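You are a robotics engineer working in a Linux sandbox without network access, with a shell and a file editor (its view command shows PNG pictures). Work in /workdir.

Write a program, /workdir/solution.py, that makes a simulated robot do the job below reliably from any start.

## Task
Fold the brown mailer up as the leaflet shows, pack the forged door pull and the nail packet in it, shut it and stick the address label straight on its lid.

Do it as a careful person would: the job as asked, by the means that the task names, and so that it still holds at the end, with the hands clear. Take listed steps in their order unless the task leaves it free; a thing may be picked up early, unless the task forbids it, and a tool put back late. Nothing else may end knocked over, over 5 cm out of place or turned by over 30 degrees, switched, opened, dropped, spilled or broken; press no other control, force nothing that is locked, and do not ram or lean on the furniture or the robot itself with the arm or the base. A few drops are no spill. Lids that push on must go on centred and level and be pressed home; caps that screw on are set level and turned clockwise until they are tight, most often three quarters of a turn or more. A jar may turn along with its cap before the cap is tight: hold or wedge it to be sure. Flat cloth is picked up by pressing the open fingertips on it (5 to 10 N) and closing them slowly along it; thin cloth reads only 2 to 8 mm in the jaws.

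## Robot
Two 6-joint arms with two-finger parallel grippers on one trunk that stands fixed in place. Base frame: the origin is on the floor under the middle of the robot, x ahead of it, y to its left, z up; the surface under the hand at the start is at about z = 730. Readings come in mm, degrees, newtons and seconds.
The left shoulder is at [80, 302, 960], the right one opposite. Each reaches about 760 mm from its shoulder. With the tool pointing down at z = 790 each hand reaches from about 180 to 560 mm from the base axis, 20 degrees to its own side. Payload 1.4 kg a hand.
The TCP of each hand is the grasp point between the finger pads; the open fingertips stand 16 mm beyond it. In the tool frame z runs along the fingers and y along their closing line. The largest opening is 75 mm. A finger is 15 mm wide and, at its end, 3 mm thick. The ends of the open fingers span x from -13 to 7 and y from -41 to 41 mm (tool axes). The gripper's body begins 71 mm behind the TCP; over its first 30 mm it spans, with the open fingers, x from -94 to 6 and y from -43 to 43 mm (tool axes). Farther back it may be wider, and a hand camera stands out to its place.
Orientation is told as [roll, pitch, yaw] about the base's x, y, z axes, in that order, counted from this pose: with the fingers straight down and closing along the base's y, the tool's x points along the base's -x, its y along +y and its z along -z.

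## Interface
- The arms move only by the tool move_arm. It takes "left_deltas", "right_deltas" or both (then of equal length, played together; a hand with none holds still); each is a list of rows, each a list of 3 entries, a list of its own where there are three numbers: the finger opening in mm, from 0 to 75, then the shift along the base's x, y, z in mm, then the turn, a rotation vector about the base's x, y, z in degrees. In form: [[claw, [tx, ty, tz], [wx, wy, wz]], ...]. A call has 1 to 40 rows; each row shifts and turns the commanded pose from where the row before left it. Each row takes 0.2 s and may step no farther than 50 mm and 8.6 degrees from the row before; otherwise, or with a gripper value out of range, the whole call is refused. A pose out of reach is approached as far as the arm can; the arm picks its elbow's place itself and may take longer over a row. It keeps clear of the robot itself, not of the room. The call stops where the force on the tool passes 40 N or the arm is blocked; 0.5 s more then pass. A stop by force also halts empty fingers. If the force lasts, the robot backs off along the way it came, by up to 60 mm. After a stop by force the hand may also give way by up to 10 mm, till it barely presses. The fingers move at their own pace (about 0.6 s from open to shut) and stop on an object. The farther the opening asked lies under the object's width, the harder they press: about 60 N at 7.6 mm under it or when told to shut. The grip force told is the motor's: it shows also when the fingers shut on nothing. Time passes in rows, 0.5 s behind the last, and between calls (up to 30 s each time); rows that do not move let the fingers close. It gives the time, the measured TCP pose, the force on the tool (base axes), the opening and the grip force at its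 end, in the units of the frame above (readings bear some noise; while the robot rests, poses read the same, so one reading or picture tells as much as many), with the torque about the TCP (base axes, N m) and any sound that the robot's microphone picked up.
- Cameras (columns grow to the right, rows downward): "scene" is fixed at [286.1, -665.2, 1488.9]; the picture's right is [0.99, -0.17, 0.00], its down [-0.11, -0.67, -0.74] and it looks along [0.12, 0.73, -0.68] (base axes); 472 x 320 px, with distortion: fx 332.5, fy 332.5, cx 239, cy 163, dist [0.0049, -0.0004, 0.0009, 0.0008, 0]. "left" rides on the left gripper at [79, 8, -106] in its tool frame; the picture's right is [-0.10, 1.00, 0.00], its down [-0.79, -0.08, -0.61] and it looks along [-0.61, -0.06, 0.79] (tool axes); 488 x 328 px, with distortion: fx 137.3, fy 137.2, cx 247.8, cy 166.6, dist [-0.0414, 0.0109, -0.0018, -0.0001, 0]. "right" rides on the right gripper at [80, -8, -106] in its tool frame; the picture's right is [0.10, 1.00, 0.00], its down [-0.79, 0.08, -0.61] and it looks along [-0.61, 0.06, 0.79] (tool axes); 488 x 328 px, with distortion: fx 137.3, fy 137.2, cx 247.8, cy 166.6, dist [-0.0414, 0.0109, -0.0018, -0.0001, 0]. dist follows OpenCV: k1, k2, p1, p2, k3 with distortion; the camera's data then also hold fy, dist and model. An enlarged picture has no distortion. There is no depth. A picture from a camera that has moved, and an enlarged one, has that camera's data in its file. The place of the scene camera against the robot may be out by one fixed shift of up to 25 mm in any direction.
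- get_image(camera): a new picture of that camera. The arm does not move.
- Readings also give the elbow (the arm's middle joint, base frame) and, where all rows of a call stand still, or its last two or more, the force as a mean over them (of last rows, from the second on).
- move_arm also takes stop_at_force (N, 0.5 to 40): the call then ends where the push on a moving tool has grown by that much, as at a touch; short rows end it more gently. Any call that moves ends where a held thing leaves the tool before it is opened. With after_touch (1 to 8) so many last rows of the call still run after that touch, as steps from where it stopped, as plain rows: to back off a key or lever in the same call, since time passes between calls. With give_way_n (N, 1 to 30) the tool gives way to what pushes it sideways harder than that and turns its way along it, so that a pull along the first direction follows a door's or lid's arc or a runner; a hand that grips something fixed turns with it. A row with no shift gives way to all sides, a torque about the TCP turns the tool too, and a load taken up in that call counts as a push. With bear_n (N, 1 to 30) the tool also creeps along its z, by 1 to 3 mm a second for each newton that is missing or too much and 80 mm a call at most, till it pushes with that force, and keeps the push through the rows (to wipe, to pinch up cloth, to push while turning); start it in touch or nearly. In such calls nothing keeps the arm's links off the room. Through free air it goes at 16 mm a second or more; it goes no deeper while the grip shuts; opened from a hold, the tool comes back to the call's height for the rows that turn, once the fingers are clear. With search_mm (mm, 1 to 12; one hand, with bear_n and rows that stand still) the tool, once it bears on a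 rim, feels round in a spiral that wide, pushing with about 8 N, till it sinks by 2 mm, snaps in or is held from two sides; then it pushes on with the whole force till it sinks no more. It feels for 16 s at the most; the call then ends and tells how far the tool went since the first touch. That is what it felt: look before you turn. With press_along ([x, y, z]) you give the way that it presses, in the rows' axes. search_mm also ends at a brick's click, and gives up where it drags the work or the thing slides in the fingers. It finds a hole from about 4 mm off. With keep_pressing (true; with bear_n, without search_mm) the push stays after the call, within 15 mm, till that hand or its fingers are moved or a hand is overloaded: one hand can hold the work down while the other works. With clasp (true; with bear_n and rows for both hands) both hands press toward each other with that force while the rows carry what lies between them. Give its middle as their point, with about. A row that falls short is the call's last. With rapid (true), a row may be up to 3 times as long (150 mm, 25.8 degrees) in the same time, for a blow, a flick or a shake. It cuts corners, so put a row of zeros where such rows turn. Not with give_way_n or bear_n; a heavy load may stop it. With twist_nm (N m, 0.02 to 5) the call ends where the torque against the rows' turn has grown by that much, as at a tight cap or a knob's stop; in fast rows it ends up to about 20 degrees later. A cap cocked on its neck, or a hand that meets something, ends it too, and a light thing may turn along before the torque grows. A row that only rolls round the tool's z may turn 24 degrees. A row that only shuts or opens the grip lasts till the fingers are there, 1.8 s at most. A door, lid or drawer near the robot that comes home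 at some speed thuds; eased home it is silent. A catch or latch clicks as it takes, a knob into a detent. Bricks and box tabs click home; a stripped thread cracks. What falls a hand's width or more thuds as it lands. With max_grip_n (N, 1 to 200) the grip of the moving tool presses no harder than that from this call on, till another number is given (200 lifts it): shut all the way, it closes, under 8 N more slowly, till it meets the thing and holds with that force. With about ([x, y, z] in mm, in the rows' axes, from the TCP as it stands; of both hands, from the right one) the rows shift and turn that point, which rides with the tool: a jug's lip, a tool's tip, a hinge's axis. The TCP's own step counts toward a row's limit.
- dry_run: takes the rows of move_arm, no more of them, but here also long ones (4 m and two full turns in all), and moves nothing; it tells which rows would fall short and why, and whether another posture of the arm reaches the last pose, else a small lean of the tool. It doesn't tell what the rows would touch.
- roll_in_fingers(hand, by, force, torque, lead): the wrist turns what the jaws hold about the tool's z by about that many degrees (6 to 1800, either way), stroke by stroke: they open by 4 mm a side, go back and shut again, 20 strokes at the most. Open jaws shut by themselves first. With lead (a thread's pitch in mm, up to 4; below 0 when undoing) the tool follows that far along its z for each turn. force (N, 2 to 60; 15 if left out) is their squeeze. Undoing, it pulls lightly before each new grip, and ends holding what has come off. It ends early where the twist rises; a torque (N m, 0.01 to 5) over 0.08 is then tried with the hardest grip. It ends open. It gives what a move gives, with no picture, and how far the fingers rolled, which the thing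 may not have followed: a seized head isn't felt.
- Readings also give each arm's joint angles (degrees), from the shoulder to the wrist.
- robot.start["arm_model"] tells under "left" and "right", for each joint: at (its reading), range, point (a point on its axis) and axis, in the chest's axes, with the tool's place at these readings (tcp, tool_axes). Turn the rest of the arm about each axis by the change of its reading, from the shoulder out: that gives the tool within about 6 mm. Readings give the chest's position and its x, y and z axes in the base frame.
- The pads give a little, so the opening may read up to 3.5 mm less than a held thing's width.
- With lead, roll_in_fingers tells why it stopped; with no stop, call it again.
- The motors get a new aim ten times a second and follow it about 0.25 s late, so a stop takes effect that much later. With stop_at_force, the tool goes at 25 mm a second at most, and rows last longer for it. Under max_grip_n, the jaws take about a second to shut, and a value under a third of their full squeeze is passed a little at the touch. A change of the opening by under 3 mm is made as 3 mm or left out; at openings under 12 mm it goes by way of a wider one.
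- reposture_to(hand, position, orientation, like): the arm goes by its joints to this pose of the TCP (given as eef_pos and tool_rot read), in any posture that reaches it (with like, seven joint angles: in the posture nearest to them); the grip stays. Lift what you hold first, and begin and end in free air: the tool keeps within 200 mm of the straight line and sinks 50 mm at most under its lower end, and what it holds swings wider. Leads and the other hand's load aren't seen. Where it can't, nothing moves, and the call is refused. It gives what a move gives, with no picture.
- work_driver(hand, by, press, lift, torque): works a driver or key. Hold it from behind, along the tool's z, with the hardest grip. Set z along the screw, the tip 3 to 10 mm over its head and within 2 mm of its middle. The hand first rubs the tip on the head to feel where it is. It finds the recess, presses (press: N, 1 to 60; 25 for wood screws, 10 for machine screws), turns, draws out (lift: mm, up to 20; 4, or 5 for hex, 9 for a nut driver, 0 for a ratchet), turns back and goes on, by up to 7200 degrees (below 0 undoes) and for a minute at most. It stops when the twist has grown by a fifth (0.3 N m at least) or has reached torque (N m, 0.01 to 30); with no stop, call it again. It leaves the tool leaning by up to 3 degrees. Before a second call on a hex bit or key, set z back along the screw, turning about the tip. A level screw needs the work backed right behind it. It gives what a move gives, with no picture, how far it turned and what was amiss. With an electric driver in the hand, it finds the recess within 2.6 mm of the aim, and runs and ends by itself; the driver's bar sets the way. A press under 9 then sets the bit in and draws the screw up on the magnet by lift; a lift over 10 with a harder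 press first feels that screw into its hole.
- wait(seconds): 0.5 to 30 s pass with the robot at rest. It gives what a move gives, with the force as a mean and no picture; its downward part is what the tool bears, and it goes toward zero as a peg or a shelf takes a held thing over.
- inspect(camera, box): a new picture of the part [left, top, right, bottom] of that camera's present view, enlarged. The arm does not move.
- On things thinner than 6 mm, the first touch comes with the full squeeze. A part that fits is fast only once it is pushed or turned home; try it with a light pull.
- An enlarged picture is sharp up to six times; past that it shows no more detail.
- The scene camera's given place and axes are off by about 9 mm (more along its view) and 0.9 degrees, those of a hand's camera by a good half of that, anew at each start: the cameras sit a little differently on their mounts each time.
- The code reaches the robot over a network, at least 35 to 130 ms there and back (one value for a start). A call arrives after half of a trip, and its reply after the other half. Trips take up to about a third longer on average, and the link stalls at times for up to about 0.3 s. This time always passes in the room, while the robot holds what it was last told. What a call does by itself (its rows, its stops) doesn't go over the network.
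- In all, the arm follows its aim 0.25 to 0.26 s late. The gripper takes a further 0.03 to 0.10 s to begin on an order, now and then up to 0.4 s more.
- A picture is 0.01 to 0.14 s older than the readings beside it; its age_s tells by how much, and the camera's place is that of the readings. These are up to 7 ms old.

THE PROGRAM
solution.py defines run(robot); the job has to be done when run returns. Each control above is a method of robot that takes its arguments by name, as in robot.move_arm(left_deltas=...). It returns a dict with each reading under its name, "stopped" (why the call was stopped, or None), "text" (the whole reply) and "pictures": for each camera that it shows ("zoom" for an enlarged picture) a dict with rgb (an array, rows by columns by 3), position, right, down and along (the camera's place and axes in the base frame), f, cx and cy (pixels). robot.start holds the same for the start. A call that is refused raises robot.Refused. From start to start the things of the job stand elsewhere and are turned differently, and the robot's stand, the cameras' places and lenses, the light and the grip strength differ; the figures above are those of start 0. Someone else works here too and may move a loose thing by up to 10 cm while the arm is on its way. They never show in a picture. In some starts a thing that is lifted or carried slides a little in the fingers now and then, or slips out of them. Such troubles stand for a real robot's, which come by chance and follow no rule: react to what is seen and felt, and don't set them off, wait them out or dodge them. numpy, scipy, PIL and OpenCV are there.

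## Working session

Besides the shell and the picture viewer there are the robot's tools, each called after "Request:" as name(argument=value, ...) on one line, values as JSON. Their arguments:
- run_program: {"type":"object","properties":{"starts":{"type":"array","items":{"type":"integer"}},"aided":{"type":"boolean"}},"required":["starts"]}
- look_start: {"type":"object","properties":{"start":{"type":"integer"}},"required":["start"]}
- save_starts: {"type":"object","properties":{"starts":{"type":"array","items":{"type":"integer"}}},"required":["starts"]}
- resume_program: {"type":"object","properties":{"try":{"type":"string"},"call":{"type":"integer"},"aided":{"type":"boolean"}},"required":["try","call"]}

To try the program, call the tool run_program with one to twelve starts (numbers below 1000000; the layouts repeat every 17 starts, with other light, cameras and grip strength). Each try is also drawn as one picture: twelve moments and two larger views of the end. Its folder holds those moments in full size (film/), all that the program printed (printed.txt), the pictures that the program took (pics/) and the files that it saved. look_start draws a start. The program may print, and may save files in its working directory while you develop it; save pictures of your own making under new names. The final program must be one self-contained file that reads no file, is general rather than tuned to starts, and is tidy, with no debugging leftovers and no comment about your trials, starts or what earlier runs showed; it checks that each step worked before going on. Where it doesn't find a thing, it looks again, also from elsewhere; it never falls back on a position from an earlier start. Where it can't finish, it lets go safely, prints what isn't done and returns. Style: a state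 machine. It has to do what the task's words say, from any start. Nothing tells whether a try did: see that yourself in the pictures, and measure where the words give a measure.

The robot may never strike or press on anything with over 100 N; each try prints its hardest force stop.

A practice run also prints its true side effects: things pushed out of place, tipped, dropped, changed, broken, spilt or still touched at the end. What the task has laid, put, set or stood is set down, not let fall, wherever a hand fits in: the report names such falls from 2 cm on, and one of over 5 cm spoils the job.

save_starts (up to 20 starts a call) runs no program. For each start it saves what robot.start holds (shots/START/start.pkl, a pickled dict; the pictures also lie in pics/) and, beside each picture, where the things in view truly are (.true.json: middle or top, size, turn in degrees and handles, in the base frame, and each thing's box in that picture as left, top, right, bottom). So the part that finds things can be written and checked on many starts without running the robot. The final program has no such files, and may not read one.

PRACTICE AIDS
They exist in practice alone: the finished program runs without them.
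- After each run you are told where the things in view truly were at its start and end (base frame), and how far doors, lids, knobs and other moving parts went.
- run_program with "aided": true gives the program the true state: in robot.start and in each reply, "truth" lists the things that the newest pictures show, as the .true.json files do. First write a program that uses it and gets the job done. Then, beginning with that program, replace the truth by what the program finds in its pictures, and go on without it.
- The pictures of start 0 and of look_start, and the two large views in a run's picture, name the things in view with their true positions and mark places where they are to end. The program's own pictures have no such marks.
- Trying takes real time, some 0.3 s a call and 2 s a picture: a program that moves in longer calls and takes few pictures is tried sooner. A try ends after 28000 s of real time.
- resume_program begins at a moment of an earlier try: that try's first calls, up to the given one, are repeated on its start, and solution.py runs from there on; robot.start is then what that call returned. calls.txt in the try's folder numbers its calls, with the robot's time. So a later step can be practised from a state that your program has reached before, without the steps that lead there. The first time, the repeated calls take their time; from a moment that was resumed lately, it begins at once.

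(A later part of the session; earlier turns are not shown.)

Request:
run_program(starts=[4], aided=true)

```text
start 4: the program ran to its end; ended at 0 s after 8 calls; force stops 0; side effects: none; picture: runs/002_start4/film.png
truly, at the start (base frame, mm): brown mailer middle [369.0, 25.0, 731.0], turned 23.0 degrees; forged door pull middle [491.0, 333.0, 744.0], turned 137.0 degrees; brown mailer inside top [367.0, 29.0, 733.0], turned 23.0 degrees; nail packet middle [337.0, 338.0, 739.0], turned -90.0 degrees; address label middle [462.0, -334.0, 805.0], turned -55.0 degrees; brown mailer left front ear middle [300.0, -89.0, 731.0], turned to -0.0 degrees (shut 90.0, open 0.0); brown mailer front wall middle [400.0, -47.0, 731.0], turned to 0.0 degrees (shut 90.0, open 0.0); brown mailer left outer wall middle [264.0, -19.0, 731.0], turned to -0.0 degrees (shut 90.0, open 0.0); brown mailer left wall top middle [238.0, -31.0, 731.0], turned to 0.0 degrees (shut 90.0, open 0.0); brown mailer left inner wall middle [212.0, -42.0, 731.0], turned to 0.0 degrees (shut 90.0, open 0.0); brown mailer left back ear middle [239.0, 55.0, 731.0], turned to 0.0 degrees (shut 90.0, open 0.0); brown mailer back wall middle [338.0, 99.0, 731.0], turned to -0.0 degrees (shut 90.0, open 0.0); brown mailer right front ear middle [499.0, -4.0, 731.0], turned to -0.0 degrees (shut 90.0, open 0.0); brown mailer right outer wall middle [474.0, 70.0, 731.0], turned to -0.0 degrees (shut 90.0, open 0.0); label feeder middle [512.0, -300.0, 767.0], turned -55.0 degrees; brown mailer left lid wing middle [219.0, 134.0, 731.0], turned to 0.0 degrees (shut 90.0, open 0.0)
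truly, at the end (base frame, mm): brown mailer middle [369.0, 25.0, 731.0], turned 23.0 degrees; forged door pull middle [491.0, 333.0, 744.0], turned 137.0 degrees; brown mailer inside top [367.0, 29.0, 733.0], turned 23.0 degrees; nail packet middle [337.0, 338.0, 739.0], turned -90.0 degrees; address label middle [462.0, -334.0, 805.0], turned -55.0 degrees; brown mailer left front ear middle [300.0, -89.0, 731.0], turned to -0.0 degrees (shut 90.0, open 0.0); brown mailer front wall middle [400.0, -47.0, 731.0], turned to 0.0 degrees (shut 90.0, open 0.0); brown mailer left outer wall middle [264.0, -19.0, 731.0], turned to -0.0 degrees (shut 90.0, open 0.0); brown mailer left wall top middle [238.0, -31.0, 731.0], turned to 0.0 degrees (shut 90.0, open 0.0); brown mailer left inner wall middle [212.0, -42.0, 731.0], turned to 0.0 degrees (shut 90.0, open 0.0); brown mailer left back ear middle [239.0, 55.0, 731.0], turned to 0.0 degrees (shut 90.0, open 0.0); brown mailer back wall middle [338.0, 99.0, 731.0], turned to -0.0 degrees (shut 90.0, open 0.0); brown mailer right front ear middle [499.0, -4.0, 731.0], turned to -0.0 degrees (shut 90.0, open 0.0); brown mailer right outer wall middle [474.0, 70.0, 731.0], turned to -0.0 degrees (shut 90.0, open 0.0); label feeder middle [512.0, -300.0, 767.0], turned -55.0 degrees; brown mailer left lid wing middle [219.0, 134.0, 731.0], turned to 0.0 degrees (shut 90.0, open 0.0)
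truly, parts that move: brown mailer left front ear turns from 90 (shut) to 0 (open) degrees: -0 at the start, -0 to -0 on the way, -0 at the end; brown mailer front wall turns from 90 (shut) to 0 (open) degrees: 0 at the start, 0 to 0 on the way, 0 at the end; brown mailer left outer wall turns from 90 (shut) to 0 (open) degrees: -0 at the start, -0 to -0 on the way, -0 at the end; brown mailer left wall top turns from 90 (shut) to 0 (open) degrees: 0 at the start, 0 to 0 on the way, 0 at the end; brown mailer left inner wall turns from 90 (shut) to 0 (open) degrees: 0 at the start, 0 to 0 on the way, 0 at the end; brown mailer left back ear turns from 90 (shut) to 0 (open) degrees: 0 at the start, 0 to 0 on the way, 0 at the end; brown mailer back wall turns from 90 (shut) to 0 (open) degrees: -0 at the start, -0 to -0 on the way, -0 at the end; brown mailer right front ear turns from 90 (shut) to 0 (open) degrees: -0 at the start, -0 to -0 on the way, -0 at the end
39.0], 'size': [75.0, 36.0, 18.0], 'yaw': -90.0, 'tilt': 0, 'foot_top_z': [730.0, 748.0]}
{'name': 'address label', 'centre': [462.0, -334.0, 805.0], 'size': [89.0, 45.0, 0.0], 'yaw': -55.0, 'tilt': 0, 'foot_top_z': [805.0, 806.0]}
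{'name': 'brown mailer left front ear', 'centre': [300.0, -89.0, 731.0], 'handles': [[282.0, -93.0, 731.0]], 'moves': 'turns', 'axis': [-0.39, 0.92, 0.0], 'pivot': [323.0, -82.0, 731.0], 'now': -0.0, 'shut_open': [90.0, 0.0]}
{'name': 'brown mailer front wall', 'centre': [400.0, -47.0, 731.0], 'moves': 'turns', 'axis': [-0.92, -0.39, 0.0], 'pivot': [390.0, -24.0, 731.0], 'now': 0.0, 'shut_open': [90.0, 0.0]}
{'name': 'brown mailer left outer wall', 'centre': [264.0, -19.0, 731.0], 'moves': 'turns', 'axis': [-0.39, 0.92, 0.0], 'pivot': [288.0, -9.0, 731.0], 'now': -0.0, 'shut_open': [90.0, 0.0]}
{'name': 'brown mailer left wall top', 'centre': [238.0, -31.0, 731.0], 'moves': 'turns', 'axis': [-0.39, 0.92, 0.0], 'pivot': [241.0, -29.0, 731.0], 'now': 0.0, 'shut_open': [90.0, 0.0]}
{'name': 'brown mailer left inner wall', 'centre': [212.0, -42.0, 731.0], 'handles': [[196.0, -49.0, 731.0]], 'moves': 'turns', 'axis': [-0.39, 0.92, 0.0], 'pivot': [235.0, -32.0, 731.0], 'now': 0.0, 'shut_open': [90.0, 0.0]}
{'name': 'brown mailer left back ear', 'centre': [239.0, 55.0, 731.0], 'handles': [[223.0, 44.0, 731.0]], 'moves': 'turns', 'axis': [-0.39, 0.92, 0.0], 'pivot': [259.0, 66.0, 731.0], 'now': 0.0, 'shut_open': [90.0, 0.0]}
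{'name': 'brown mailer back wall', 'centre': [338.0, 99.0, 731.0], 'moves': 'turns', 'axis': [0.92, 0.39, 0.0], 'pivot': [348.0, 75.0, 731.0], 'now': -0.0, 'shut_open': [90.0, 0.0]}
{'name': 'brown mailer right front ear', 'centre': [499.0, -4.0, 731.0], 'handles': [[515.0, 7.0, 731.0]], 'moves': 'turns', 'axis': [0.39, -0.92, 0.0], 'pivot': [479.0, -15.0, 731.0], 'now': -0.0, 'shut_open': [90.0, 0.0]}
{'name': 'brown mailer right outer wall', 'centre': [474.0, 70.0, 731.0], 'moves': 'turns', 'axis': [0.39, -0.92, 0.0], 'pivot': [450.0, 60.0, 731.0], 'now': -0.0, 'shut_open': [90.0, 0.0]}
{'name': 'label feeder', 'centre': [512.0, -300.0, 767.0], 'size': [120.0, 118.0, 75.0], 'yaw': -55.0, 'tilt': 0, 'foot_top_z': [730.0, 805.0]}
{'name': 'brown mailer left lid wing', 'centre': [219.0, 134.0, 731.0], 'handles': [[200.0, 138.0, 731.0]], 'moves': 'turns', 'axis': [-0.39, 0.92, 0.0], 'pivot': [237.0, 138.0, 731.0], 'now': 0.0, 'shut_open': [90.0, 0.0]}
dict_keys(['stopped', 'text', 'taken', 'truth', 'pictures']) taken
```

```bash
cd /workdir; ls -R runs | head -60; cat runs/002_start4/calls.txt; cut -c1-400 runs/002_start4/printed.txt | head -40
```

```text
runs:
002_start4

runs/002_start4:
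calls.txt
film
film.png
pics
printed.txt
solution.py

runs/002_start4/film:
00_0s.png
01_0s.png
02_0s.png
03_0s.png
04_0s.png
05_0s.png
06_0s.png
07_0s.png
08_0s.png
09_0s.png
10_0s.png
11_0s.png

runs/002_start4/pics:
000_left.json
000_left.png
000_right.json
000_right.png
000_scene.json
000_scene.png
001_zoom.json
001_zoom.png
002_zoom.json
002_zoom.png
003_zoom.json
003_zoom.png
004_zoom.json
004_zoom.png
005_zoom.json
005_zoom.png
006_zoom.json
006_zoom.png
007_zoom.json
007_zoom.png
008_right.json
008_right.png
1 0.0 s inspect
2 0.1 s inspect
3 0.1 s inspect
4 0.2 s inspect
5 0.2 s inspect
6 0.3 s inspect
7 0.3 s inspect
8 0.4 s get_image
<class '__main__.Robot'> ['Refused', '_answer', '_n', 'start']
[
{
"name": "brown mailer",
"centre": [
369.0,
25.0,
731.0
],
"size": [
176.0,
108.0,
3.0
],
"yaw": 
{'name': 'brown mailer', 'centre': [369.0, 25.0, 731.0], 'size': [176.0, 108.0, 3.0], 'yaw': 23.0, 'tilt': 0, 'foot_top_z': [730.0, 733.0]}
{'name': 'forged door pull', 'centre': [491.0, 333.0, 744.0], 'size': [134.0, 29.0, 30.0], 'yaw': 137.0, 'tilt': 0, 'foot_top_z': [729.0, 759.0]}
{'name': 'brown mailer inside', 'top': [367.0, 29.0, 733.0], 'size': [132.0, 81.0], 'yaw': 23.0}
{'name': 'nail packet', 'centre': [337.0, 338.0, 739.0], 'size': [75.0, 36.0, 18.0], 'yaw': -90.0, 'tilt': 0, 'foot_top_z': [730.0, 748.0]}
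{'name': 'address label', 'centre': [462.0, -334.0, 805.0], 'size': [89.0, 45.0, 0.0], 'yaw': -55.0, 'tilt': 0, 'foot_top_z': [805.0, 806.0]}
{'name': 'brown mailer left front ear', 'centre': [300.0, -89.0, 731.0], 'handles': [[282.0, -93.0, 731.0]], 'moves': 'turns', 'axis': [-0.39, 0.92, 0.0], 'pivot': [323.0, -82.0, 731.0], 'now': -0.0, 'shut_open': [90.0, 0.0]}
{'name': 'brown mailer front wall', 'centre': [400.0, -47.0, 731.0], 'moves': 'turns', 'axis': [-0.92, -0.39, 0.0], 'pivot': [390.0, -24.0, 731.0], 'now': 0.0, 'shut_open': [90.0, 0.0]}
{'name': 'brown mailer left outer wall', 'centre': [264.0, -19.0, 731.0], 'moves': 'turns', 'axis': [-0.39, 0.92, 0.0], 'pivot': [288.0, -9.0, 731.0], 'now': -0.0, 'shut_open': [90.0, 0.0]}
{'name': 'brown mailer left wall top', 'centre': [238.0, -31.0, 731.0], 'moves': 'turns', 'axis': [-0.39, 0.92, 0.0], 'pivot': [241.0, -29.0, 731.0], 'now': 0.0, 'shut_open': [90.0, 0.0]}
{'name': 'brown mailer left inner wall', 'centre': [212.0, -42.0, 731.0], 'handles': [[196.0, -49.0, 731.0]], 'moves': 'turns', 'axis': [-0.39, 0.92, 0.0], 'pivot': [235.0, -32.0, 731.0], 'now': 0.0, 'shut_open': [90.0, 0.0]}
{'name': 'brown mailer left back ear', 'centre': [239.0, 55.0, 731.0], 'handles': [[223.0, 44.0, 731.0]], 'moves': 'turns', 'axis': [-0.39, 0.92, 0.0], 'pivot': [259.0, 66.0, 731.0], 'now': 0.0, 'shut_open': [90.0, 0.0]}
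{'name': 'brown mailer back wall', 'centre': [338.0, 99.0, 731.0], 'moves': 'turns', 'axis': [0.92, 0.39, 0.0], 'pivot': [348.0, 75.0, 731.0], 'now': -0.0, 'shut_open': [90.0, 0.0]}
{'name': 'brown mailer right front ear', 'centre': [499.0, -4.0, 731.0], 'handles': [[515.0, 7.0, 731.0]], 'moves': 'turns', 'axis': [0.39, -0.92, 0.0], 'pivot': [479.0, -15.0, 731.0], 'now': -0.0, 'shut_open': [90.0, 0.0]}
{'name': 'brown mailer right outer wall', 'centre': [474.0, 70.0, 731.0], 'moves': 'turns', 'axis': [0.39, -0.92, 0.0], 'pivot': [450.0, 60.0, 731.0], 'now': -0.0, 'shut_open': [90.0, 0.0]}
{'name': 'label feeder', 'centre': [512.0, -300.0, 767.0], 'size': [120.0, 118.0, 75.0], 'yaw': -55.0, 'tilt': 0, 'foot_top_z': [730.0, 805.0]}
{'name': 'brown mailer left lid wing', 'centre': [219.0, 134.0, 731.0], 'handles': [[200.0, 138.0, 731.0]], 'moves': 'turns', 'axis': [-0.39, 0.92, 0.0], 'pivot': [237.0, 138.0, 731.0], 'now': 0.0, 'shut_open': [90.0, 0.0]}
1.68 times; it has an f, cx and cy of its own
{'position': array([ 194.7, -689.4, 1369.3]), 'right': array([ 0.9448, -0.3276,  0.    ]), 'down': array([-0.2072, -0.5976, -0.7746]), 'along': array([ 0.2537,  0.7318, -0.6325]), 'f': 722.3, 'cx': 67.3, 'cy': 231.6, 'age_s': 0.07, 'rgb': (319, 472, 3)}
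{'position': array([ 194.7, -689.4, 1369.3]), 'right': array([ 0.9448, -0.3276,  0.    ]), 'down': array([-0.2072, -0.5976, -0.7746]), 'along': array([ 0.2537,  0.7318, -0.6325]), 'f': 1714.2, 'cx': -205.6, 'cy': 490.2, 'age_s': 0.044, 'rgb': (319, 472, 3)}
{'position': array([ 194.7, -689.4, 1369.3]), 'right': array([ 0.9448, -0.3276,  0.    ]), 'down': array([-0.2072, -0.5976, -0.7746]), 'along': array([ 0.2537,  0.7318, -0.6325]), 'f': 1715.9, 'cx': -464.4, 'cy': 370.8, 'age_s': 0.094, 'rgb': (319, 472, 3)}
{'position': array([ 194.7, -689.4, 1369.3]), 'right': array([ 0.9448, -0.3276,  0.    ]), 'down': array([-0.2072, -0.5976, -0.7746]), 'along': array([ 0.2537,  0.7318, -0.6325]), 'f': 1714.2, 'cx': -146.1, 'cy': 290.9, 'age_s': 0.067, 'rgb': (319, 472, 3)}
{'position': array([ 194.7, -689.4, 1369.3]), 'right': array([ 0.9448, -0.3276,  0.    ]), 'down': array([-0.2072, -0.5976, -0.7746]), 'along': array([ 0.2537,  0.7318, -0.6325]), 'f': 1524.9, 'cx': -315.9, 'cy': 187.8, 'age_s': 0.05, 'rgb': (319, 472, 3)}
{'position': array([ 194.7, -689.4, 1369.3]), 'right': array([ 0.9448, -0.3276,  0.    ]), 'down': array([-0.2072, -0.5976, -0.7746]), 'along': array([ 0.2537,  0.7318, -0.6325]), 'f': 1097.7, 'cx': 297.2, 'cy': 109.8, 'age_s': 0.09, 'rgb': (319, 472, 3)}
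{'position': array([ 194.7, -689.4, 1369.3]), 'right': array([ 0.9448, -0.3276,  0.    ]), 'down': array([-0.2072, -0.5976, -0.7746]), 'along': array([ 0.2537,  0.7318, -0.6325]), 'f': 1145.5, 'cx': -72.3, 'cy': -98.3, 'age_s': 0.084, 'rgb': (319, 472, 3)}
dict_keys(['stopped', 'text', '2.66 times; it has an f, cx and cy of its own', 'truth', 'pictures'])
```

```bash
cd /workdir; cat > mont.py <<'E'
import sys
from PIL import Image, ImageDraw
def mont(files,out,cols=3,scale=1.0,lab=True):
    ims=[Image.open(f).convert('RGB') for f in files]
    w=int(max(i.width for i in ims)*scale);h=int(max(i.height for i in ims)*scale)
    W=Image.new('RGB',(w*min(cols,len(ims)),h*((len(ims)+cols-1)//cols)))
    for k,(i,f) in enumerate(zip(ims,files)):
        i=i.resize((int(i.width*scale),int(i.height*scale)),Image.LANCZOS)
        if lab: ImageDraw.Draw(i).text((3,3),f.split('/')[-1][:-4],fill=(255,255,0))
        W.paste(i,((k%cols)*w,(k//cols)*h))
    W.save(out)
if __name__=='__main__':
    mont(sys.argv[4:],sys.argv[1],int(sys.argv[2]),float(sys.argv[3]))
E
python3 mont.py v/m.png 2 1.8 runs/002_start4/pics/00[2-7]_zoom.png
```

```text
(no output)
```

View /workdir/v/m.png

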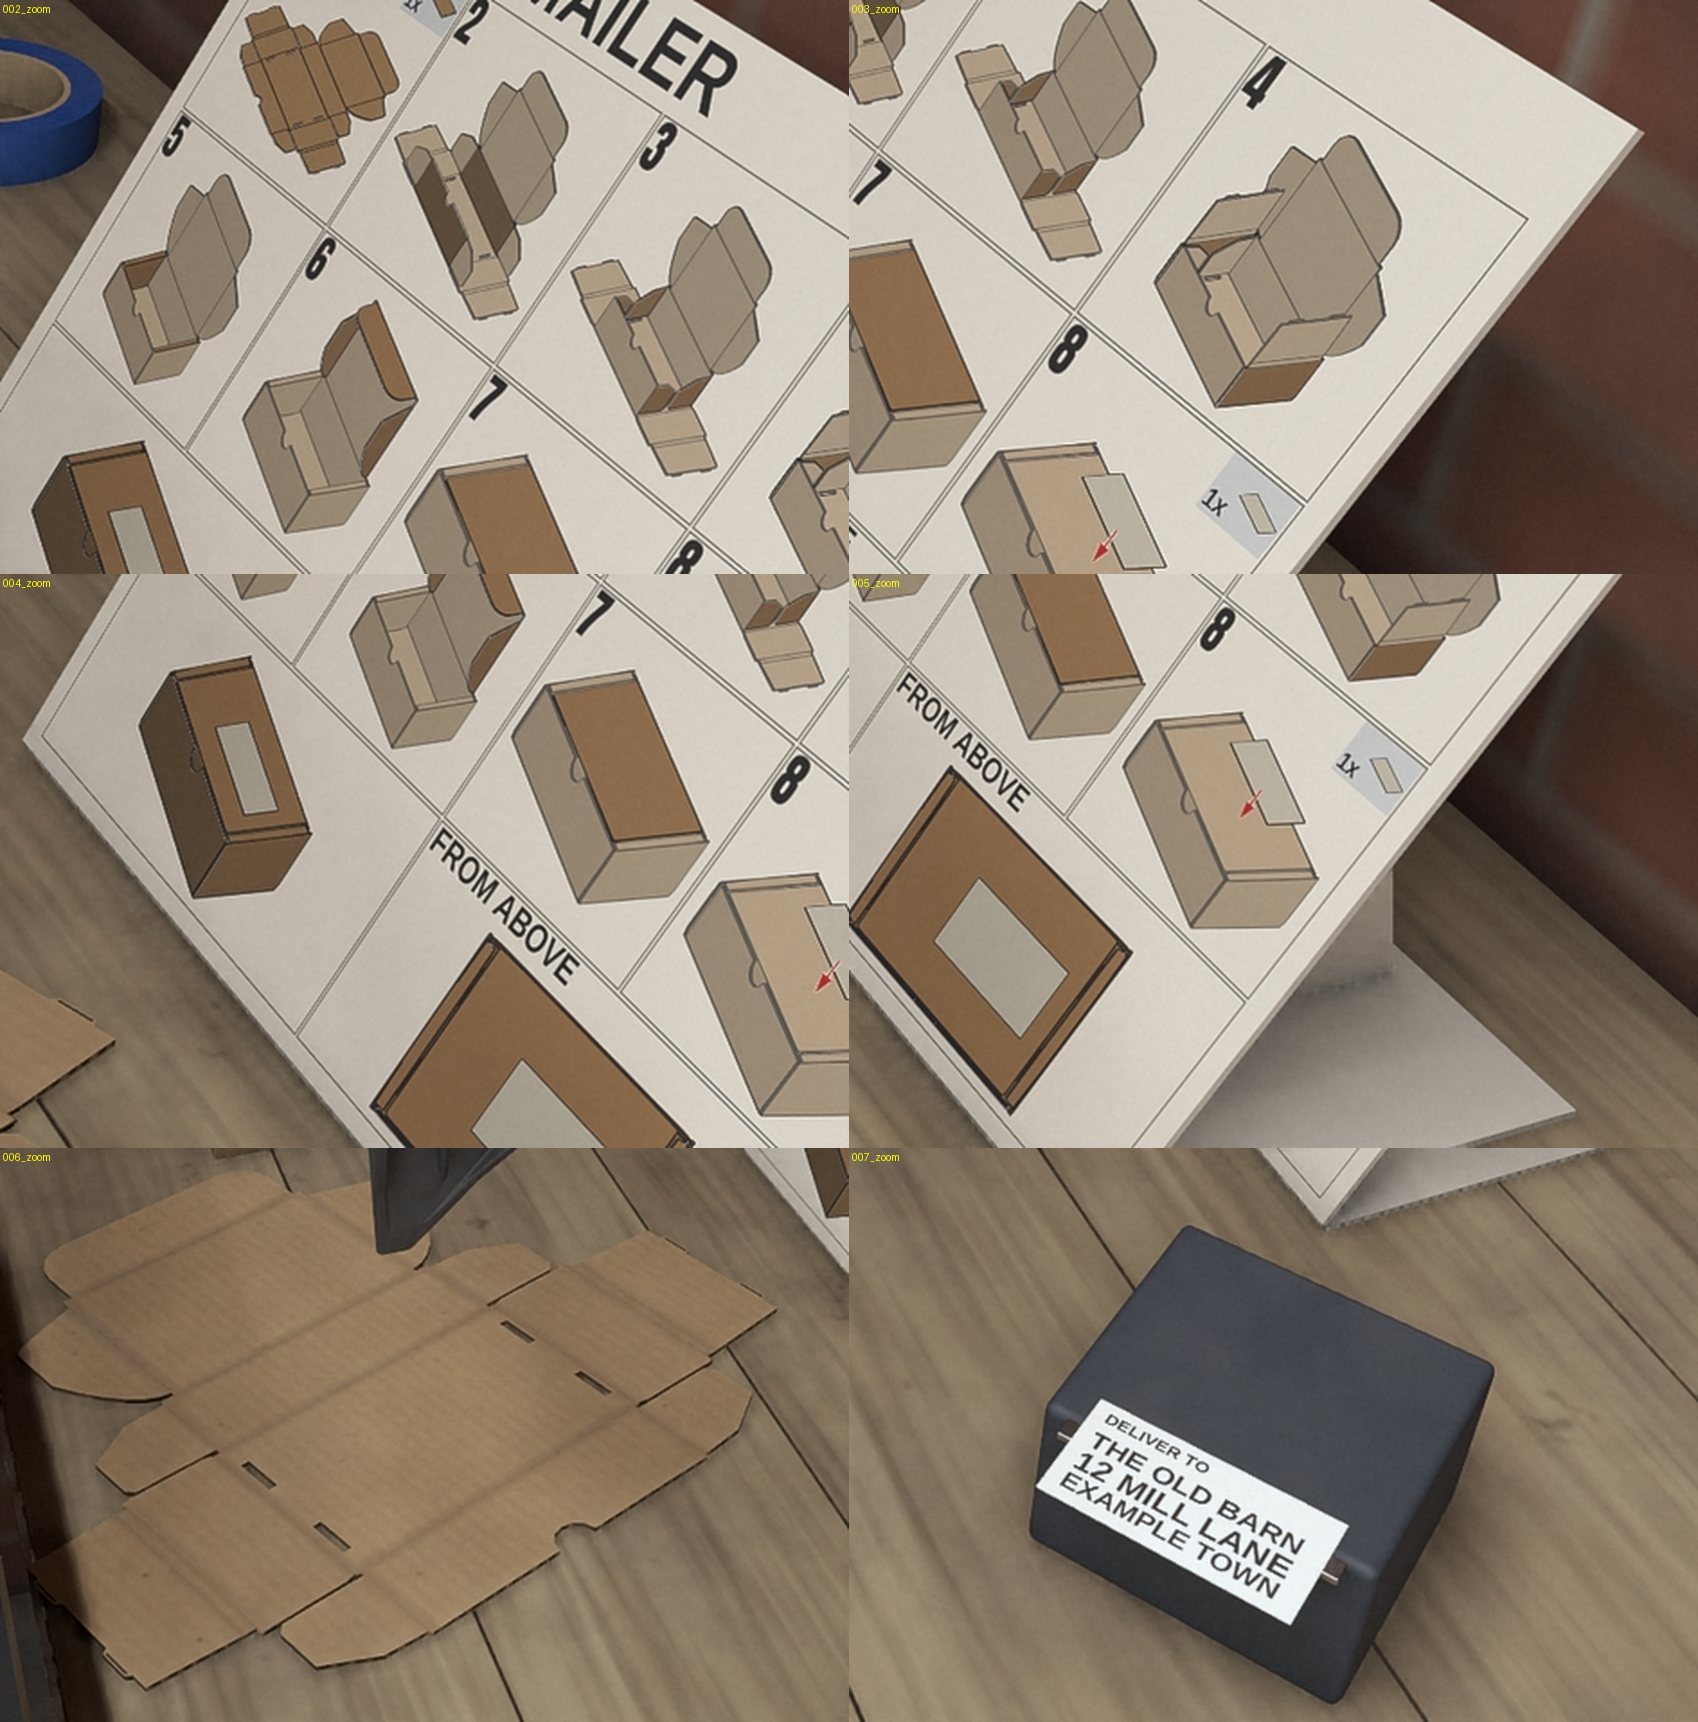

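```bash
cd /workdir; python3 - <<'E'
import json, numpy as np, collections
D=collections.defaultdict(list)
for s in range(17):
    T={}
    for c in ['scene','left','right']:
        for t in json.load(open(f'/workdir/shots/{s}/pics/000_{c}.true.json'))['things']: T[t['name']]=t
    m=T['brown mailer']; a=np.radians(m['yaw']); R=np.array([[np.cos(a),-np.sin(a),0],[np.sin(a),np.cos(a),0],[0,0,1]])
    o=np.array(T['brown mailer inside']['top']);o[2]=730
    D['mailer'].append(np.r_[R.T@(np.array(m['centre'])-o)])
    for n,t in T.items():
        if 'pivot' in t:
            h=t.get('handles',[t['centre']])[0]
            D[n[13:]].append(np.r_[R.T@(np.array(t['centre'])-o),R.T@(np.array(t['pivot'])-o),R.T@(np.array(h)-o),R.T@t['axis'],t['shut_open']])
np.set_printoptions(precision=1,suppress=True,linewidth=200)
for n in sorted(D): print(f'{n:20s}',len(D[n]),np.mean(D[n],0))
E
python3 - <<'E'
import json, numpy as np, cv2
P=json.load(open('/workdir/runs/002_start4/pics/006_zoom.json'));print(P)
E
```

```text
back wall            14 [-0.2 75.5  1.  -0.1 49.9  1.  -0.2 75.5  1.   1.   0.   0.  90.   0. ]
front wall           15 [ -0.3 -83.3   1.   -0.2 -58.1   1.   -0.3 -83.3   1.   -1.    0.    0.   90.    0. ]
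left back ear        10 [-108.3   74.1    1.   -84.9   76.1    1.  -126.9   70.2    1.     0.     1.     0.    90.     0. ]
left front ear       13 [-108.6  -82.1    1.   -85.1  -84.3    1.  -126.9  -78.3    1.     0.     1.     0.    90.     0. ]
left inner wall      9 [-171.1   -4.2    1.  -146.    -4.1    1.  -188.5   -4.3    1.     0.     1.     0.    90.     0. ]
left lid wing        9 [ -95.7  154.5    1.   -77.3  151.7    1.  -111.3  166.2    1.    -0.     1.     0.    90.     0. ]
left outer wall      14 [-114.    -4.     1.   -88.4   -3.9    1.  -114.    -4.     1.     0.     1.     0.    90.     0. ]
left wall top        10 [-142.8   -4.2    1.  -139.4   -4.     1.  -142.8   -4.2    1.     0.     1.     0.    90.     0. ]
lid                  9 [ -0.3 153.3   1.   -0.3 100.7   1.   -0.3 153.3   1.    1.    0.    0.   90.    0. ]
mailer               17 [ 0.1 -4.2  1. ]
right back ear       12 [108.5  73.7   1.   84.9  75.9   1.  127.   69.8   1.   -0.   -1.    0.   90.    0. ]
right front ear      13 [108.2 -82.5   1.   84.7 -84.4   1.  126.7 -78.5   1.   -0.   -1.    0.   90.    0. ]
right inner wall     11 [171.1  -4.5   1.  146.1  -4.2   1.  188.2  -4.2   1.   -0.   -1.    0.   90.    0. ]
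right lid wing       9 [ 95.  154.6   1.   76.8 151.6   1.  110.7 166.1   1.    0.   -1.    0.   90.    0. ]
right outer wall     15 [113.9  -4.2   1.   88.2  -4.3   1.  113.9  -4.2   1.   -0.   -1.    0.   90.    0. ]
right wall top       13 [142.6  -4.5   1.  139.3  -4.3   1.  142.6  -4.5   1.   -0.   -1.    0.   90.    0. ]
tuck flap            7 [ -0.1 227.6   1.   -0.3 205.3   1.   -0.3 241.6   1.    1.    0.    0.   90.    0. ]
{'position': [194.7, -689.4, 1369.3], 'right': [0.9448, -0.3276, 0.0], 'down': [-0.2072, -0.5976, -0.7746], 'along': [0.2537, 0.7318, -0.6325], 'f': 1097.7, 'cx': 297.2, 'cy': 109.8, 'age_s': 0.09}
```

View /workdir/runs/002_start4/film.png

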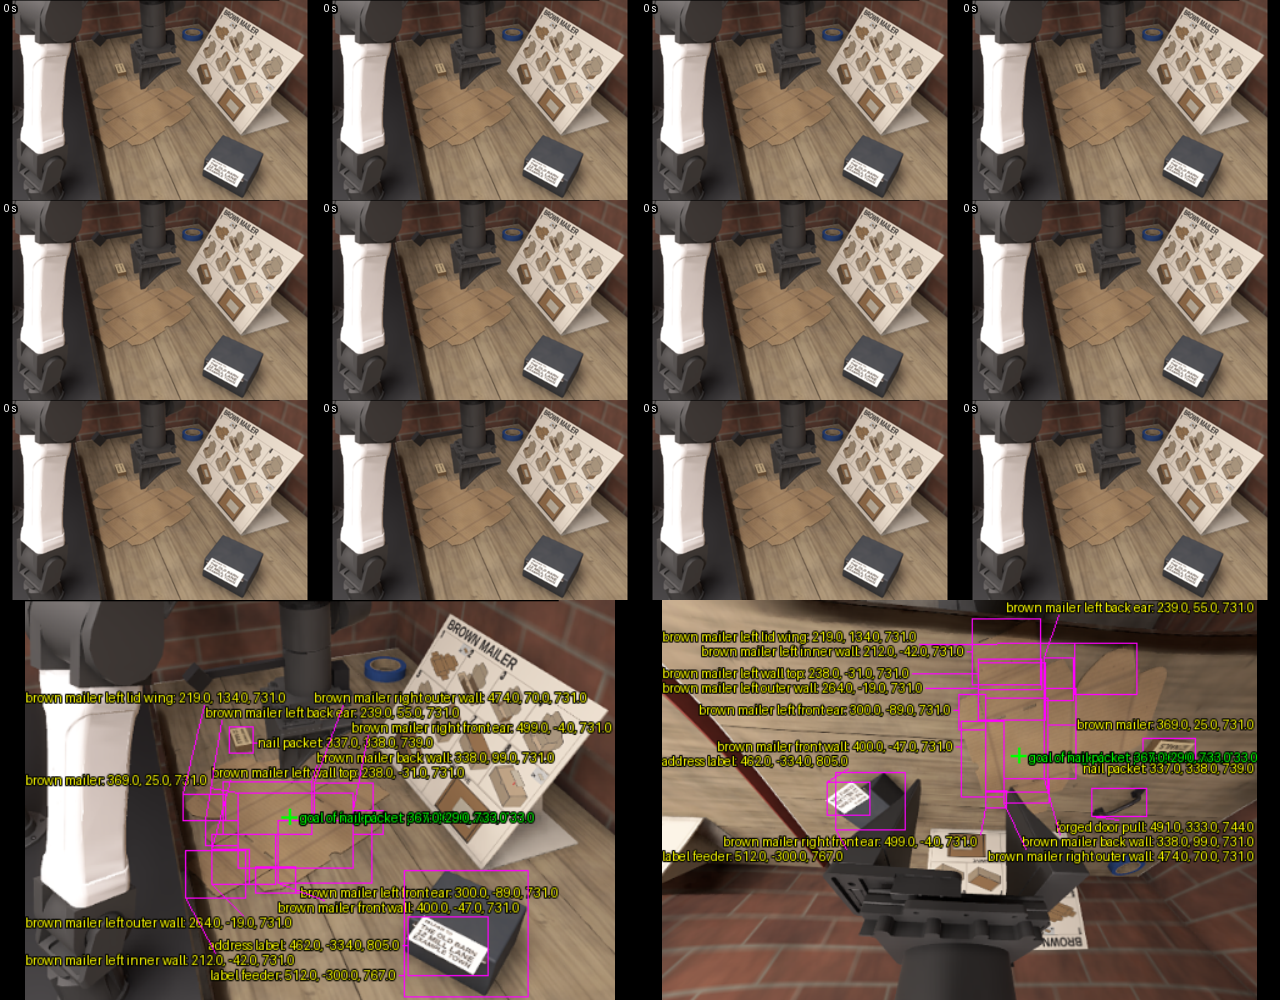

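View /workdir/v/s0_left.png

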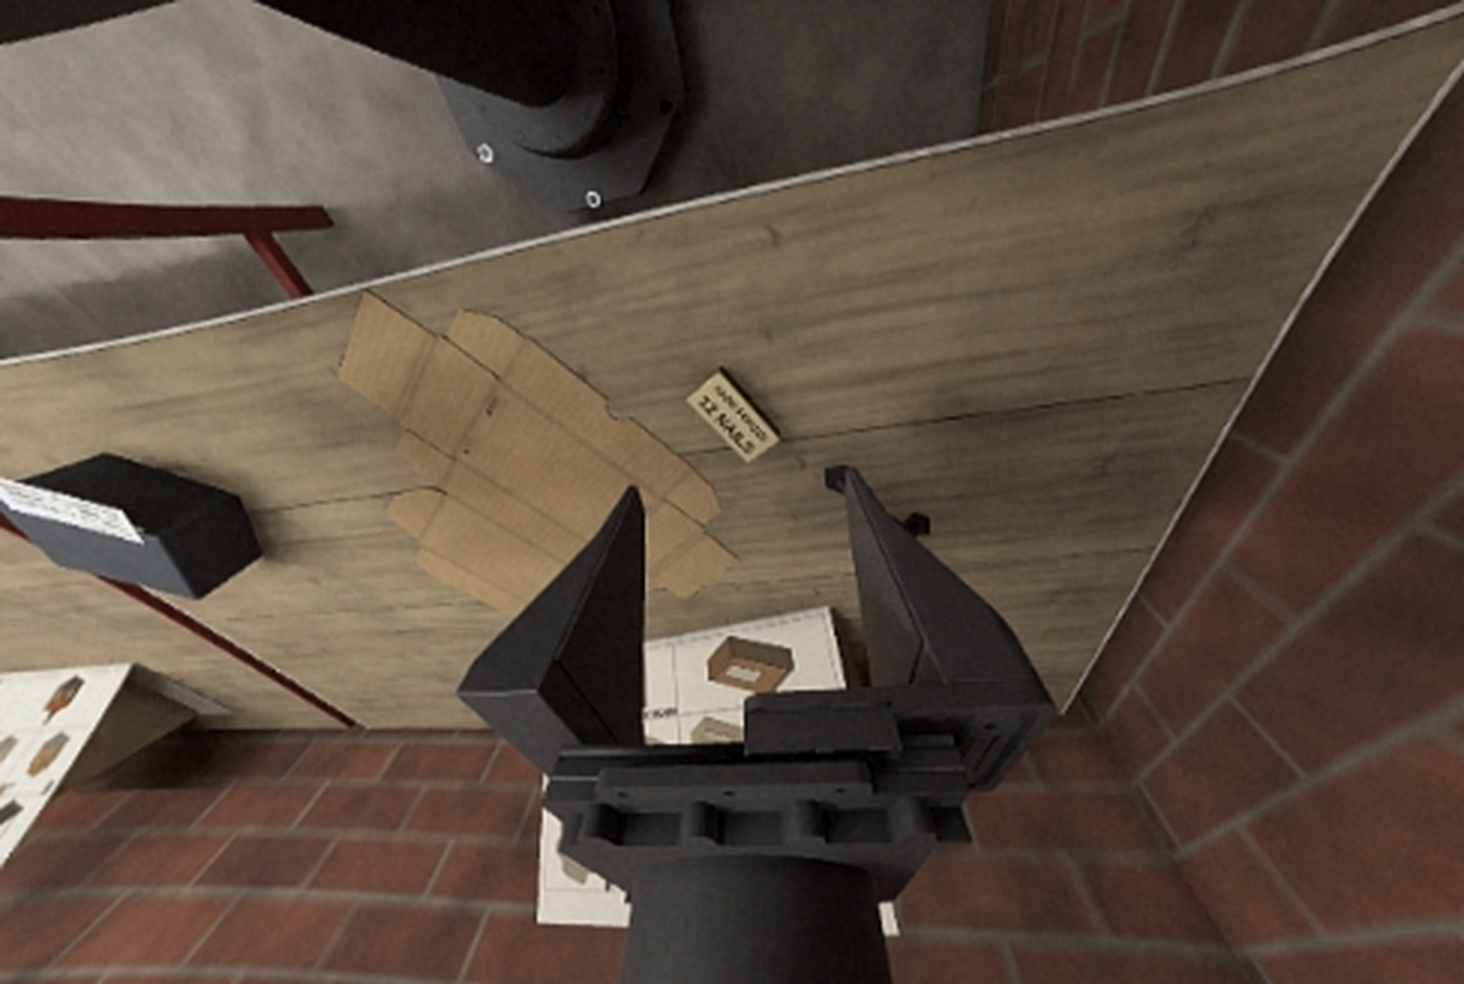

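```bash
cd /workdir; python3 -c "
import pkgutil; print(sorted(m.name for m in pkgutil.iter_modules() if 'site-packages' in str(m.module_finder)))
import cv2,scipy,numpy;print(cv2.__version__,scipy.__version__,numpy.__version__)"; which gcc g++ cc clang rustc; df -h /workdir | tail -1
cat > solution.py <<'E'
import numpy as np, pickle, json, os, time
from scipy.spatial.transform import Rotation as Rot
LOG=[]
def run(robot):
    print(os.getcwd())
    def mv(**k):
        t=time.time()
        r=robot.move_arm(**k); LOG.append((k,r))
        print({a:r[a] for a in r if a not in('text','pictures','truth') and 'chest' not in a and 'elbow' not in a and 'moment' not in a}, list(r.get('pictures',{})), round(time.time()-t,2)); return r
    Z=[0,0,0]
    r=mv(left_deltas=[[75,[0,0,0],Z]]); print(r['text'])
    for i in range(3): mv(left_deltas=[[75,[0,0,0],Z]])
    for i in range(4): mv(left_deltas=[[75,[0,0,-5],Z]])
    for i in range(4): mv(left_deltas=[[75,[0,0,5],Z]])
    for i in range(4): mv(left_deltas=[[75,[0,2,0],Z]])
    for i in range(4): mv(left_deltas=[[75,[0,-2,0],Z]])
    r=robot.dry_run(left_deltas=[[75,[400,0,0],Z]]); print(r)
    mv(left_deltas=[[75,[-10,20,10],Z]]*10,right_deltas=[[75,[-10,-25,10],Z]]*10)
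    for b in ([150,130,240,200],[200,130,290,200],[150,180,240,250],[200,180,290,250],[150,120,300,260]):
        LOG.append((b,robot.inspect(camera='scene',box=b)))
    pickle.dump(LOG,open('log.pkl','wb'))
E
```

```text
['OpenGL', 'PIL', 'absl', 'etils', 'fsspec', 'glfw', 'importlib_resources', 'mujoco', 'numpy', 'scipy', 'typing_extensions', 'zipp']
4.12.0 1.16.1 2.3.5
/dev/vda        252G  1.4G   80G   2% /which: no gcc in (/usr/local/sbin:/usr/local/bin:/usr/sbin:/usr/bin:/sbin:/bin)
which: no g++ in (/usr/local/sbin:/usr/local/bin:/usr/sbin:/usr/bin:/sbin:/bin)
which: no cc in (/usr/local/sbin:/usr/local/bin:/usr/sbin:/usr/bin:/sbin:/bin)
which: no clang in (/usr/local/sbin:/usr/local/bin:/usr/sbin:/usr/bin:/sbin:/bin)
which: no rustc in (/usr/local/sbin:/usr/local/bin:/usr/sbin:/usr/bin:/sbin:/bin)
```

Request:
run_program(starts=[15])

```text
start 15: the program ran to its end; ended at 19 s after 27 calls; force stops 0; side effects: none; picture: runs/003_start15/film.png
truly, at the start (base frame, mm): brown mailer middle [375.0, 75.0, 731.0], turned -153.0 degrees; forged door pull middle [609.0, 189.0, 744.0], turned -71.0 degrees; brown mailer inside top [377.0, 71.0, 733.0], turned -153.0 degrees; nail packet middle [448.0, 273.0, 739.0], turned -142.0 degrees; address label middle [373.0, -343.0, 805.0], turned -118.0 degrees; brown mailer right lid wing middle [363.0, -110.0, 731.0], turned to 0.0 degrees (shut 90.0, open 0.0); brown mailer right back ear middle [314.0, -44.0, 731.0], turned to 0.0 degrees (shut 90.0, open 0.0); brown mailer right outer wall middle [274.0, 23.0, 731.0], turned to -0.0 degrees (shut 90.0, open 0.0); brown mailer right wall top middle [248.0, 10.0, 731.0], turned to -0.0 degrees (shut 90.0, open 0.0); brown mailer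 lid middle [447.0, -65.0, 731.0], turned to -0.0 degrees (shut 90.0, open 0.0); brown mailer back wall middle [412.0, 4.0, 731.0], turned to -0.0 degrees (shut 90.0, open 0.0); brown mailer right inner wall middle [223.0, -3.0, 731.0], turned to -0.0 degrees (shut 90.0, open 0.0); brown mailer front wall middle [339.0, 145.0, 731.0], turned to 0.0 degrees (shut 90.0, open 0.0); brown mailer left front ear middle [436.0, 194.0, 731.0], turned to -0.0 degrees (shut 90.0, open 0.0); brown mailer tuck flap middle [481.0, -131.0, 731.0], turned to -0.0 degrees (shut 90.0, open 0.0); brown mailer right front ear middle [243.0, 95.0, 731.0], turned to -0.0 degrees (shut 90.0, open 0.0)
truly, at the end (base frame, mm): brown mailer middle [375.0, 75.0, 731.0], turned -153.0 degrees; forged door pull middle [609.0, 189.0, 744.0], turned -71.0 degrees; brown mailer inside top [377.0, 71.0, 733.0], turned -153.0 degrees; nail packet middle [448.0, 273.0, 739.0], turned -142.0 degrees; address label middle [373.0, -343.0, 805.0], turned -118.0 degrees; label feeder middle [426.0, -371.0, 767.0], turned -118.0 degrees; brown mailer right lid wing middle [363.0, -110.0, 731.0], turned to 0.0 degrees (shut 90.0, open 0.0); brown mailer right back ear middle [314.0, -44.0, 731.0], turned to 0.0 degrees (shut 90.0, open 0.0); brown mailer front wall middle [339.0, 145.0, 731.0], turned to 0.0 degrees (shut 90.0, open 0.0); brown mailer left front ear middle [436.0, 194.0, 731.0], turned to -0.0 degrees (shut 90.0, open 0.0); brown mailer tuck flap middle [481.0, -131.0, 731.0], turned to -0.0 degrees (shut 90.0, open 0.0); brown mailer right inner wall middle [223.0, -3.0, 731.0], turned to -0.0 degrees (shut 90.0, open 0.0); brown mailer right wall top middle [248.0, 10.0, 731.0], turned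 to -0.0 degrees (shut 90.0, open 0.0); brown mailer lid middle [447.0, -65.0, 731.0], turned to -0.0 degrees (shut 90.0, open 0.0); brown mailer right front ear middle [243.0, 95.0, 731.0], turned to -0.0 degrees (shut 90.0, open 0.0); brown mailer right outer wall middle [274.0, 23.0, 731.0], turned to -0.0 degrees (shut 90.0, open 0.0)
truly, parts that move: brown mailer right lid wing turns from 90 (shut) to 0 (open) degrees: 0 at the start, 0 to 0 on the way, 0 at the end; brown mailer right back ear turns from 90 (shut) to 0 (open) degrees: 0 at the start, 0 to 0 on the way, 0 at the end; brown mailer right outer wall turns from 90 (shut) to 0 (open) degrees: -0 at the start, -0 to -0 on the way, -0 at the end; brown mailer right wall top turns from 90 (shut) to 0 (open) degrees: -0 at the start, -0 to -0 on the way, -0 at the end; brown mailer lid turns from 90 (shut) to 0 (open) degrees: -0 at the start, -0 to -0 on the way, -0 at the end; brown mailer back wall turns from 90 (shut) to 0 (open) degrees: -0 at the start, -0 to -0 on the way, -0 at the end; brown mailer right inner wall turns from 90 (shut) to 0 (open) degrees: -0 at the start, -0 to -0 on the way, -0 at the end; brown mailer front wall turns from 90 (shut) to 0 (open) degrees: 0 at the start, 0 to 0 on the way, 0 at the end
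r_width': 75.1, 'right_grip_force': 0.1, 'right_joint angles': [34.8, 22.5, 0.0, 85.2, 71.7, 90.1, 34.3], "left joints allow a turn about the tool's z of": [140.0, -110.0]} [] 0.62
{'stopped': None, 't': 15.4, 'left_eef_pos': [330.3, 221.7, 973.3], 'left_tool_rot': [0.3, -0.5, -0.8], 'left_wrist_force': [-1.7, 1.7, -2.4], 'left_gripper_width': 75.1, 'left_grip_force': 0.1, 'left_joint angles': [14.3, 11.0, 0.0, 94.0, 74.6, 90.4, 13.4], 'right_eef_pos': [324.5, -86.4, 945.9], 'right_tool_rot': [0.3, -0.6, 0.5], 'right_wrist_force': [0.1, 0.1, 0.7], 'right_gripper_width': 75.1, 'right_grip_force': 0.1, 'right_joint angles': [34.8, 22.5, 0.0, 85.2, 71.7, 90.1, 34.3], "left joints allow a turn about the tool's z of": [140.0, -110.0]} [] 0.61
{'stopped': None, 't': 16.2, 'left_eef_pos': [331.1, 220.2, 974.0], 'left_tool_rot': [0.3, -0.7, -0.8], 'left_wrist_force': [-4.6, 1.8, -2.9], 'left_gripper_width': 75.1, 'left_grip_force': 0.0, 'left_joint angles': [14.5, 11.0, 0.0, 93.7, 74.6, 90.4, 13.7], 'right_eef_pos': [324.5, -86.4, 945.9], 'right_tool_rot': [0.3, -0.6, 0.5], 'right_wrist_force': [0.0, -0.6, -0.2], 'right_gripper_width': 75.1, 'right_grip_force': 0.1, 'right_joint angles': [34.8, 22.5, 0.0, 85.2, 71.7, 90.1, 34.3], "left joints allow a turn about the tool's z of": [140.0, -100.0]} [] 0.81
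{'stopped': None, 'text': 'left hand would fall short: row 1 (row 1: joint 4 at its end (1 is at the shoulder); short by 281.0 mm and 0.0 degrees; no clear posture reaches the last pose from here)', 'left hand would fall short': 'row 1 (row 1: joint 4 at its end (1 is at the shoulder); short by 281.0 mm and 0.0 degrees; no clear posture reaches the last pose from here)', 'pictures': {}}
{'stopped': None, 't': 18.3, 'left_eef_pos': [266.3, 350.4, 1034.5], 'left_tool_rot': [0.7, -0.4, 0.4], 'left_wrist_force': [0.3, -0.3, -1.8], 'left_gripper_width': 75.1, 'left_grip_force': 0.1, 'left_joint angles': [-11.0, -2.9, 0.0, 95.0, 87.5, 90.6, -10.6], 'left hand out of reach, approached as far as the arm can': 'row 7 (row 7: joint 4 at its end (1 is at the shoulder); short by 14.0 mm and 0.0 degrees)', 'right_eef_pos': [259.1, -260.2, 1015.7], 'right_tool_rot': [-0.1, -1.3, -0.7], 'right_wrist_force': [3.5, 0.8, 3.3], 'right_gripper_width': 75.1, 'right_grip_force': 0.1, 'right_joint angles': [9.4, -6.2, 0.0, 102.1, 82.9, 90.3, 10.1], "left joints allow a turn about the tool's z of": [50.0, -80.0], "right joints allow a turn about the tool's z of": [110.0, -140.0]} [] 1.99
```

```bash
cd /workdir; R=runs/003_start15; ls $R; head -24 $R/printed.txt | cut -c1-200; python3 - <<'E'
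import pickle
L=pickle.load(open('/workdir/runs/003_start15/log.pkl','rb'))
for k,r in L:
    if 't' in r: print(k['left_deltas'][0][1],r['t'],r['left_eef_pos'],r['left_tool_rot'],r['left_wrist_force'],r['left_joint angles'])
E
python3 mont.py v/m.png 2 1.5 $R/pics/*zoom.png; python3 -c "import mujoco; print(mujoco.__version__)"
```

```text
calls.txt
film
film.png
log.pkl
pics
printed.txt
solution.py
/workdir/runs/003_start15
{'stopped': None, 't': 0.8, 'left_eef_pos': [330.5, 219.8, 974.0], 'left_tool_rot': [0.3, -0.4, -0.5], 'left_wrist_force': [-1.0, 0.4, -0.5], 'left_mean force': [-0.77, 0.24, -0.17], 'left_gripper_wid
t: 0.8
left_eef_pos: [330.5, 219.8, 974.0]
left_tool_rot: [0.3, -0.4, -0.5]
left_wrist_force: [-1.0, 0.4, -0.5]
left_mean force: [-0.77, 0.24, -0.17]
left_moment: [-0.02, 0.01, 0.05]
left_gripper_width: 75.1
left_grip_force: 0.0
left_joint angles: [14.6, 11.1, 0.0, 93.7, 74.9, 90.4, 14.1]
left_elbow: [129.1, 282.0, 1219.1]
right_eef_pos: [324.5, -86.6, 945.9]
right_tool_rot: [0.3, -0.6, 0.5]
right_wrist_force: [-0.6, 1.1, -0.3]
right_mean force: [-0.35, -0.17, -0.34]
right_moment: [0.0, -0.01, -0.03]
right_gripper_width: 75.1
right_grip_force: 0.1
right_joint angles: [34.8, 22.5, 0.0, 85.2, 71.7, 90.1, 34.3]
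right_elbow: [158.7, -231.0, 1203.8]
left joints allow a turn about the tool's z of: [140.0, -110.0]
chest position: [0.0, 0.0, 959.8]
chest axes: [[1.0, 0.0, 0.0], [0.0, 1.0, 0.0], [0.0, 0.0, 1.0]]
[0, 0, 0] 0.8 [330.5, 219.8, 974.0] [0.3, -0.4, -0.5] [-1.0, 0.4, -0.5] [14.6, 11.1, 0.0, 93.7, 74.9, 90.4, 14.1]
[0, 0, 0] 1.6 [330.5, 219.8, 974.0] [0.3, -0.4, -0.5] [-1.4, 0.8, -0.3] [14.6, 11.1, 0.0, 93.7, 74.9, 90.4, 14.1]
[0, 0, 0] 2.4 [330.5, 219.8, 974.0] [0.3, -0.4, -0.5] [-0.6, -0.3, 0.3] [14.6, 11.1, 0.0, 93.7, 74.9, 90.4, 14.1]
[0, 0, 0] 3.2 [330.5, 219.8, 974.0] [0.3, -0.4, -0.5] [-1.1, -0.1, 1.1] [14.6, 11.1, 0.0, 93.7, 74.9, 90.4, 14.1]
[0, 0, -5] 4.0 [328.6, 219.9, 969.8] [0.4, -0.1, -0.6] [1.4, -0.6, 1.7] [14.7, 11.1, 0.0, 94.7, 74.2, 90.4, 14.1]
[0, 0, -5] 4.8 [329.3, 220.1, 965.8] [0.4, -0.2, -0.5] [0.1, -0.2, 1.7] [14.6, 11.1, 0.0, 95.5, 73.2, 90.4, 14.1]
[0, 0, -5] 5.7 [329.5, 219.9, 961.2] [0.4, -0.3, -0.5] [-0.7, -0.4, 1.9] [14.6, 11.2, 0.0, 96.6, 72.1, 90.4, 14.1]
[0, 0, -5] 6.5 [329.3, 220.1, 956.0] [0.4, -0.3, -0.5] [-0.7, -0.4, 2.8] [14.6, 11.2, 0.0, 97.6, 71.0, 90.4, 14.1]
[0, 0, 5] 7.3 [331.1, 219.8, 958.2] [0.3, -0.6, -0.5] [-4.2, 0.8, -2.3] [14.6, 11.2, 0.0, 97.1, 71.1, 90.4, 14.1]
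[0, 0, 5] 8.1 [331.3, 219.9, 963.3] [0.3, -0.6, -0.4] [-1.5, -0.3, -2.4] [14.5, 11.2, 0.0, 96.0, 72.3, 90.4, 14.1]
[0, 0, 5] 8.9 [330.4, 220.4, 966.5] [0.3, -0.4, -0.4] [-0.6, -0.4, -2.1] [14.5, 11.2, 0.0, 95.3, 73.2, 90.4, 14.1]
[0, 0, 5] 9.7 [331.4, 220.0, 972.1] [0.3, -0.6, -0.4] [-0.6, -0.4, -2.5] [14.5, 11.2, 0.0, 93.9, 74.4, 90.4, 14.1]
[0, 2, 0] 10.5 [331.0, 221.1, 972.6] [0.3, -0.4, -0.2] [-0.9, -1.3, -1.4] [14.3, 11.2, 0.0, 93.9, 74.6, 90.4, 14.1]
[0, 2, 0] 11.3 [330.7, 223.5, 972.8] [0.3, -0.4, 0.0] [6.2, -2.2, 1.7] [13.9, 11.0, 0.0, 94.0, 74.6, 90.4, 13.9]
[0, 2, 0] 12.2 [331.4, 224.8, 972.8] [0.3, -0.4, 0.0] [1.0, 0.0, -1.6] [13.6, 11.1, 0.0, 94.0, 74.6, 90.4, 13.6]
[0, 2, 0] 13.0 [331.4, 226.4, 973.0] [0.3, -0.5, 0.0] [5.2, -2.7, 1.3] [13.3, 10.9, 0.0, 94.1, 74.6, 90.4, 13.3]
[0, -2, 0] 13.8 [331.0, 225.1, 973.0] [0.3, -0.5, -0.3] [4.5, -1.3, 0.6] [13.6, 10.9, 0.0, 94.1, 74.6, 90.4, 13.3]
[0, -2, 0] 14.6 [330.7, 223.4, 973.1] [0.3, -0.4, -0.6] [-1.7, 1.9, -2.6] [14.0, 11.0, 0.0, 94.0, 74.6, 90.4, 13.4]
[0, -2, 0] 15.4 [330.3, 221.7, 973.3] [0.3, -0.5, -0.8] [-1.7, 1.7, -2.4] [14.3, 11.0, 0.0, 94.0, 74.6, 90.4, 13.4]
[0, -2, 0] 16.2 [331.1, 220.2, 974.0] [0.3, -0.7, -0.8] [-4.6, 1.8, -2.9] [14.5, 11.0, 0.0, 93.7, 74.6, 90.4, 13.7]
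[-10, 20, 10] 18.3 [266.3, 350.4, 1034.5] [0.7, -0.4, 0.4] [0.3, -0.3, -1.8] [-11.0, -2.9, 0.0, 95.0, 87.5, 90.6, -10.6]
3.10.0
```

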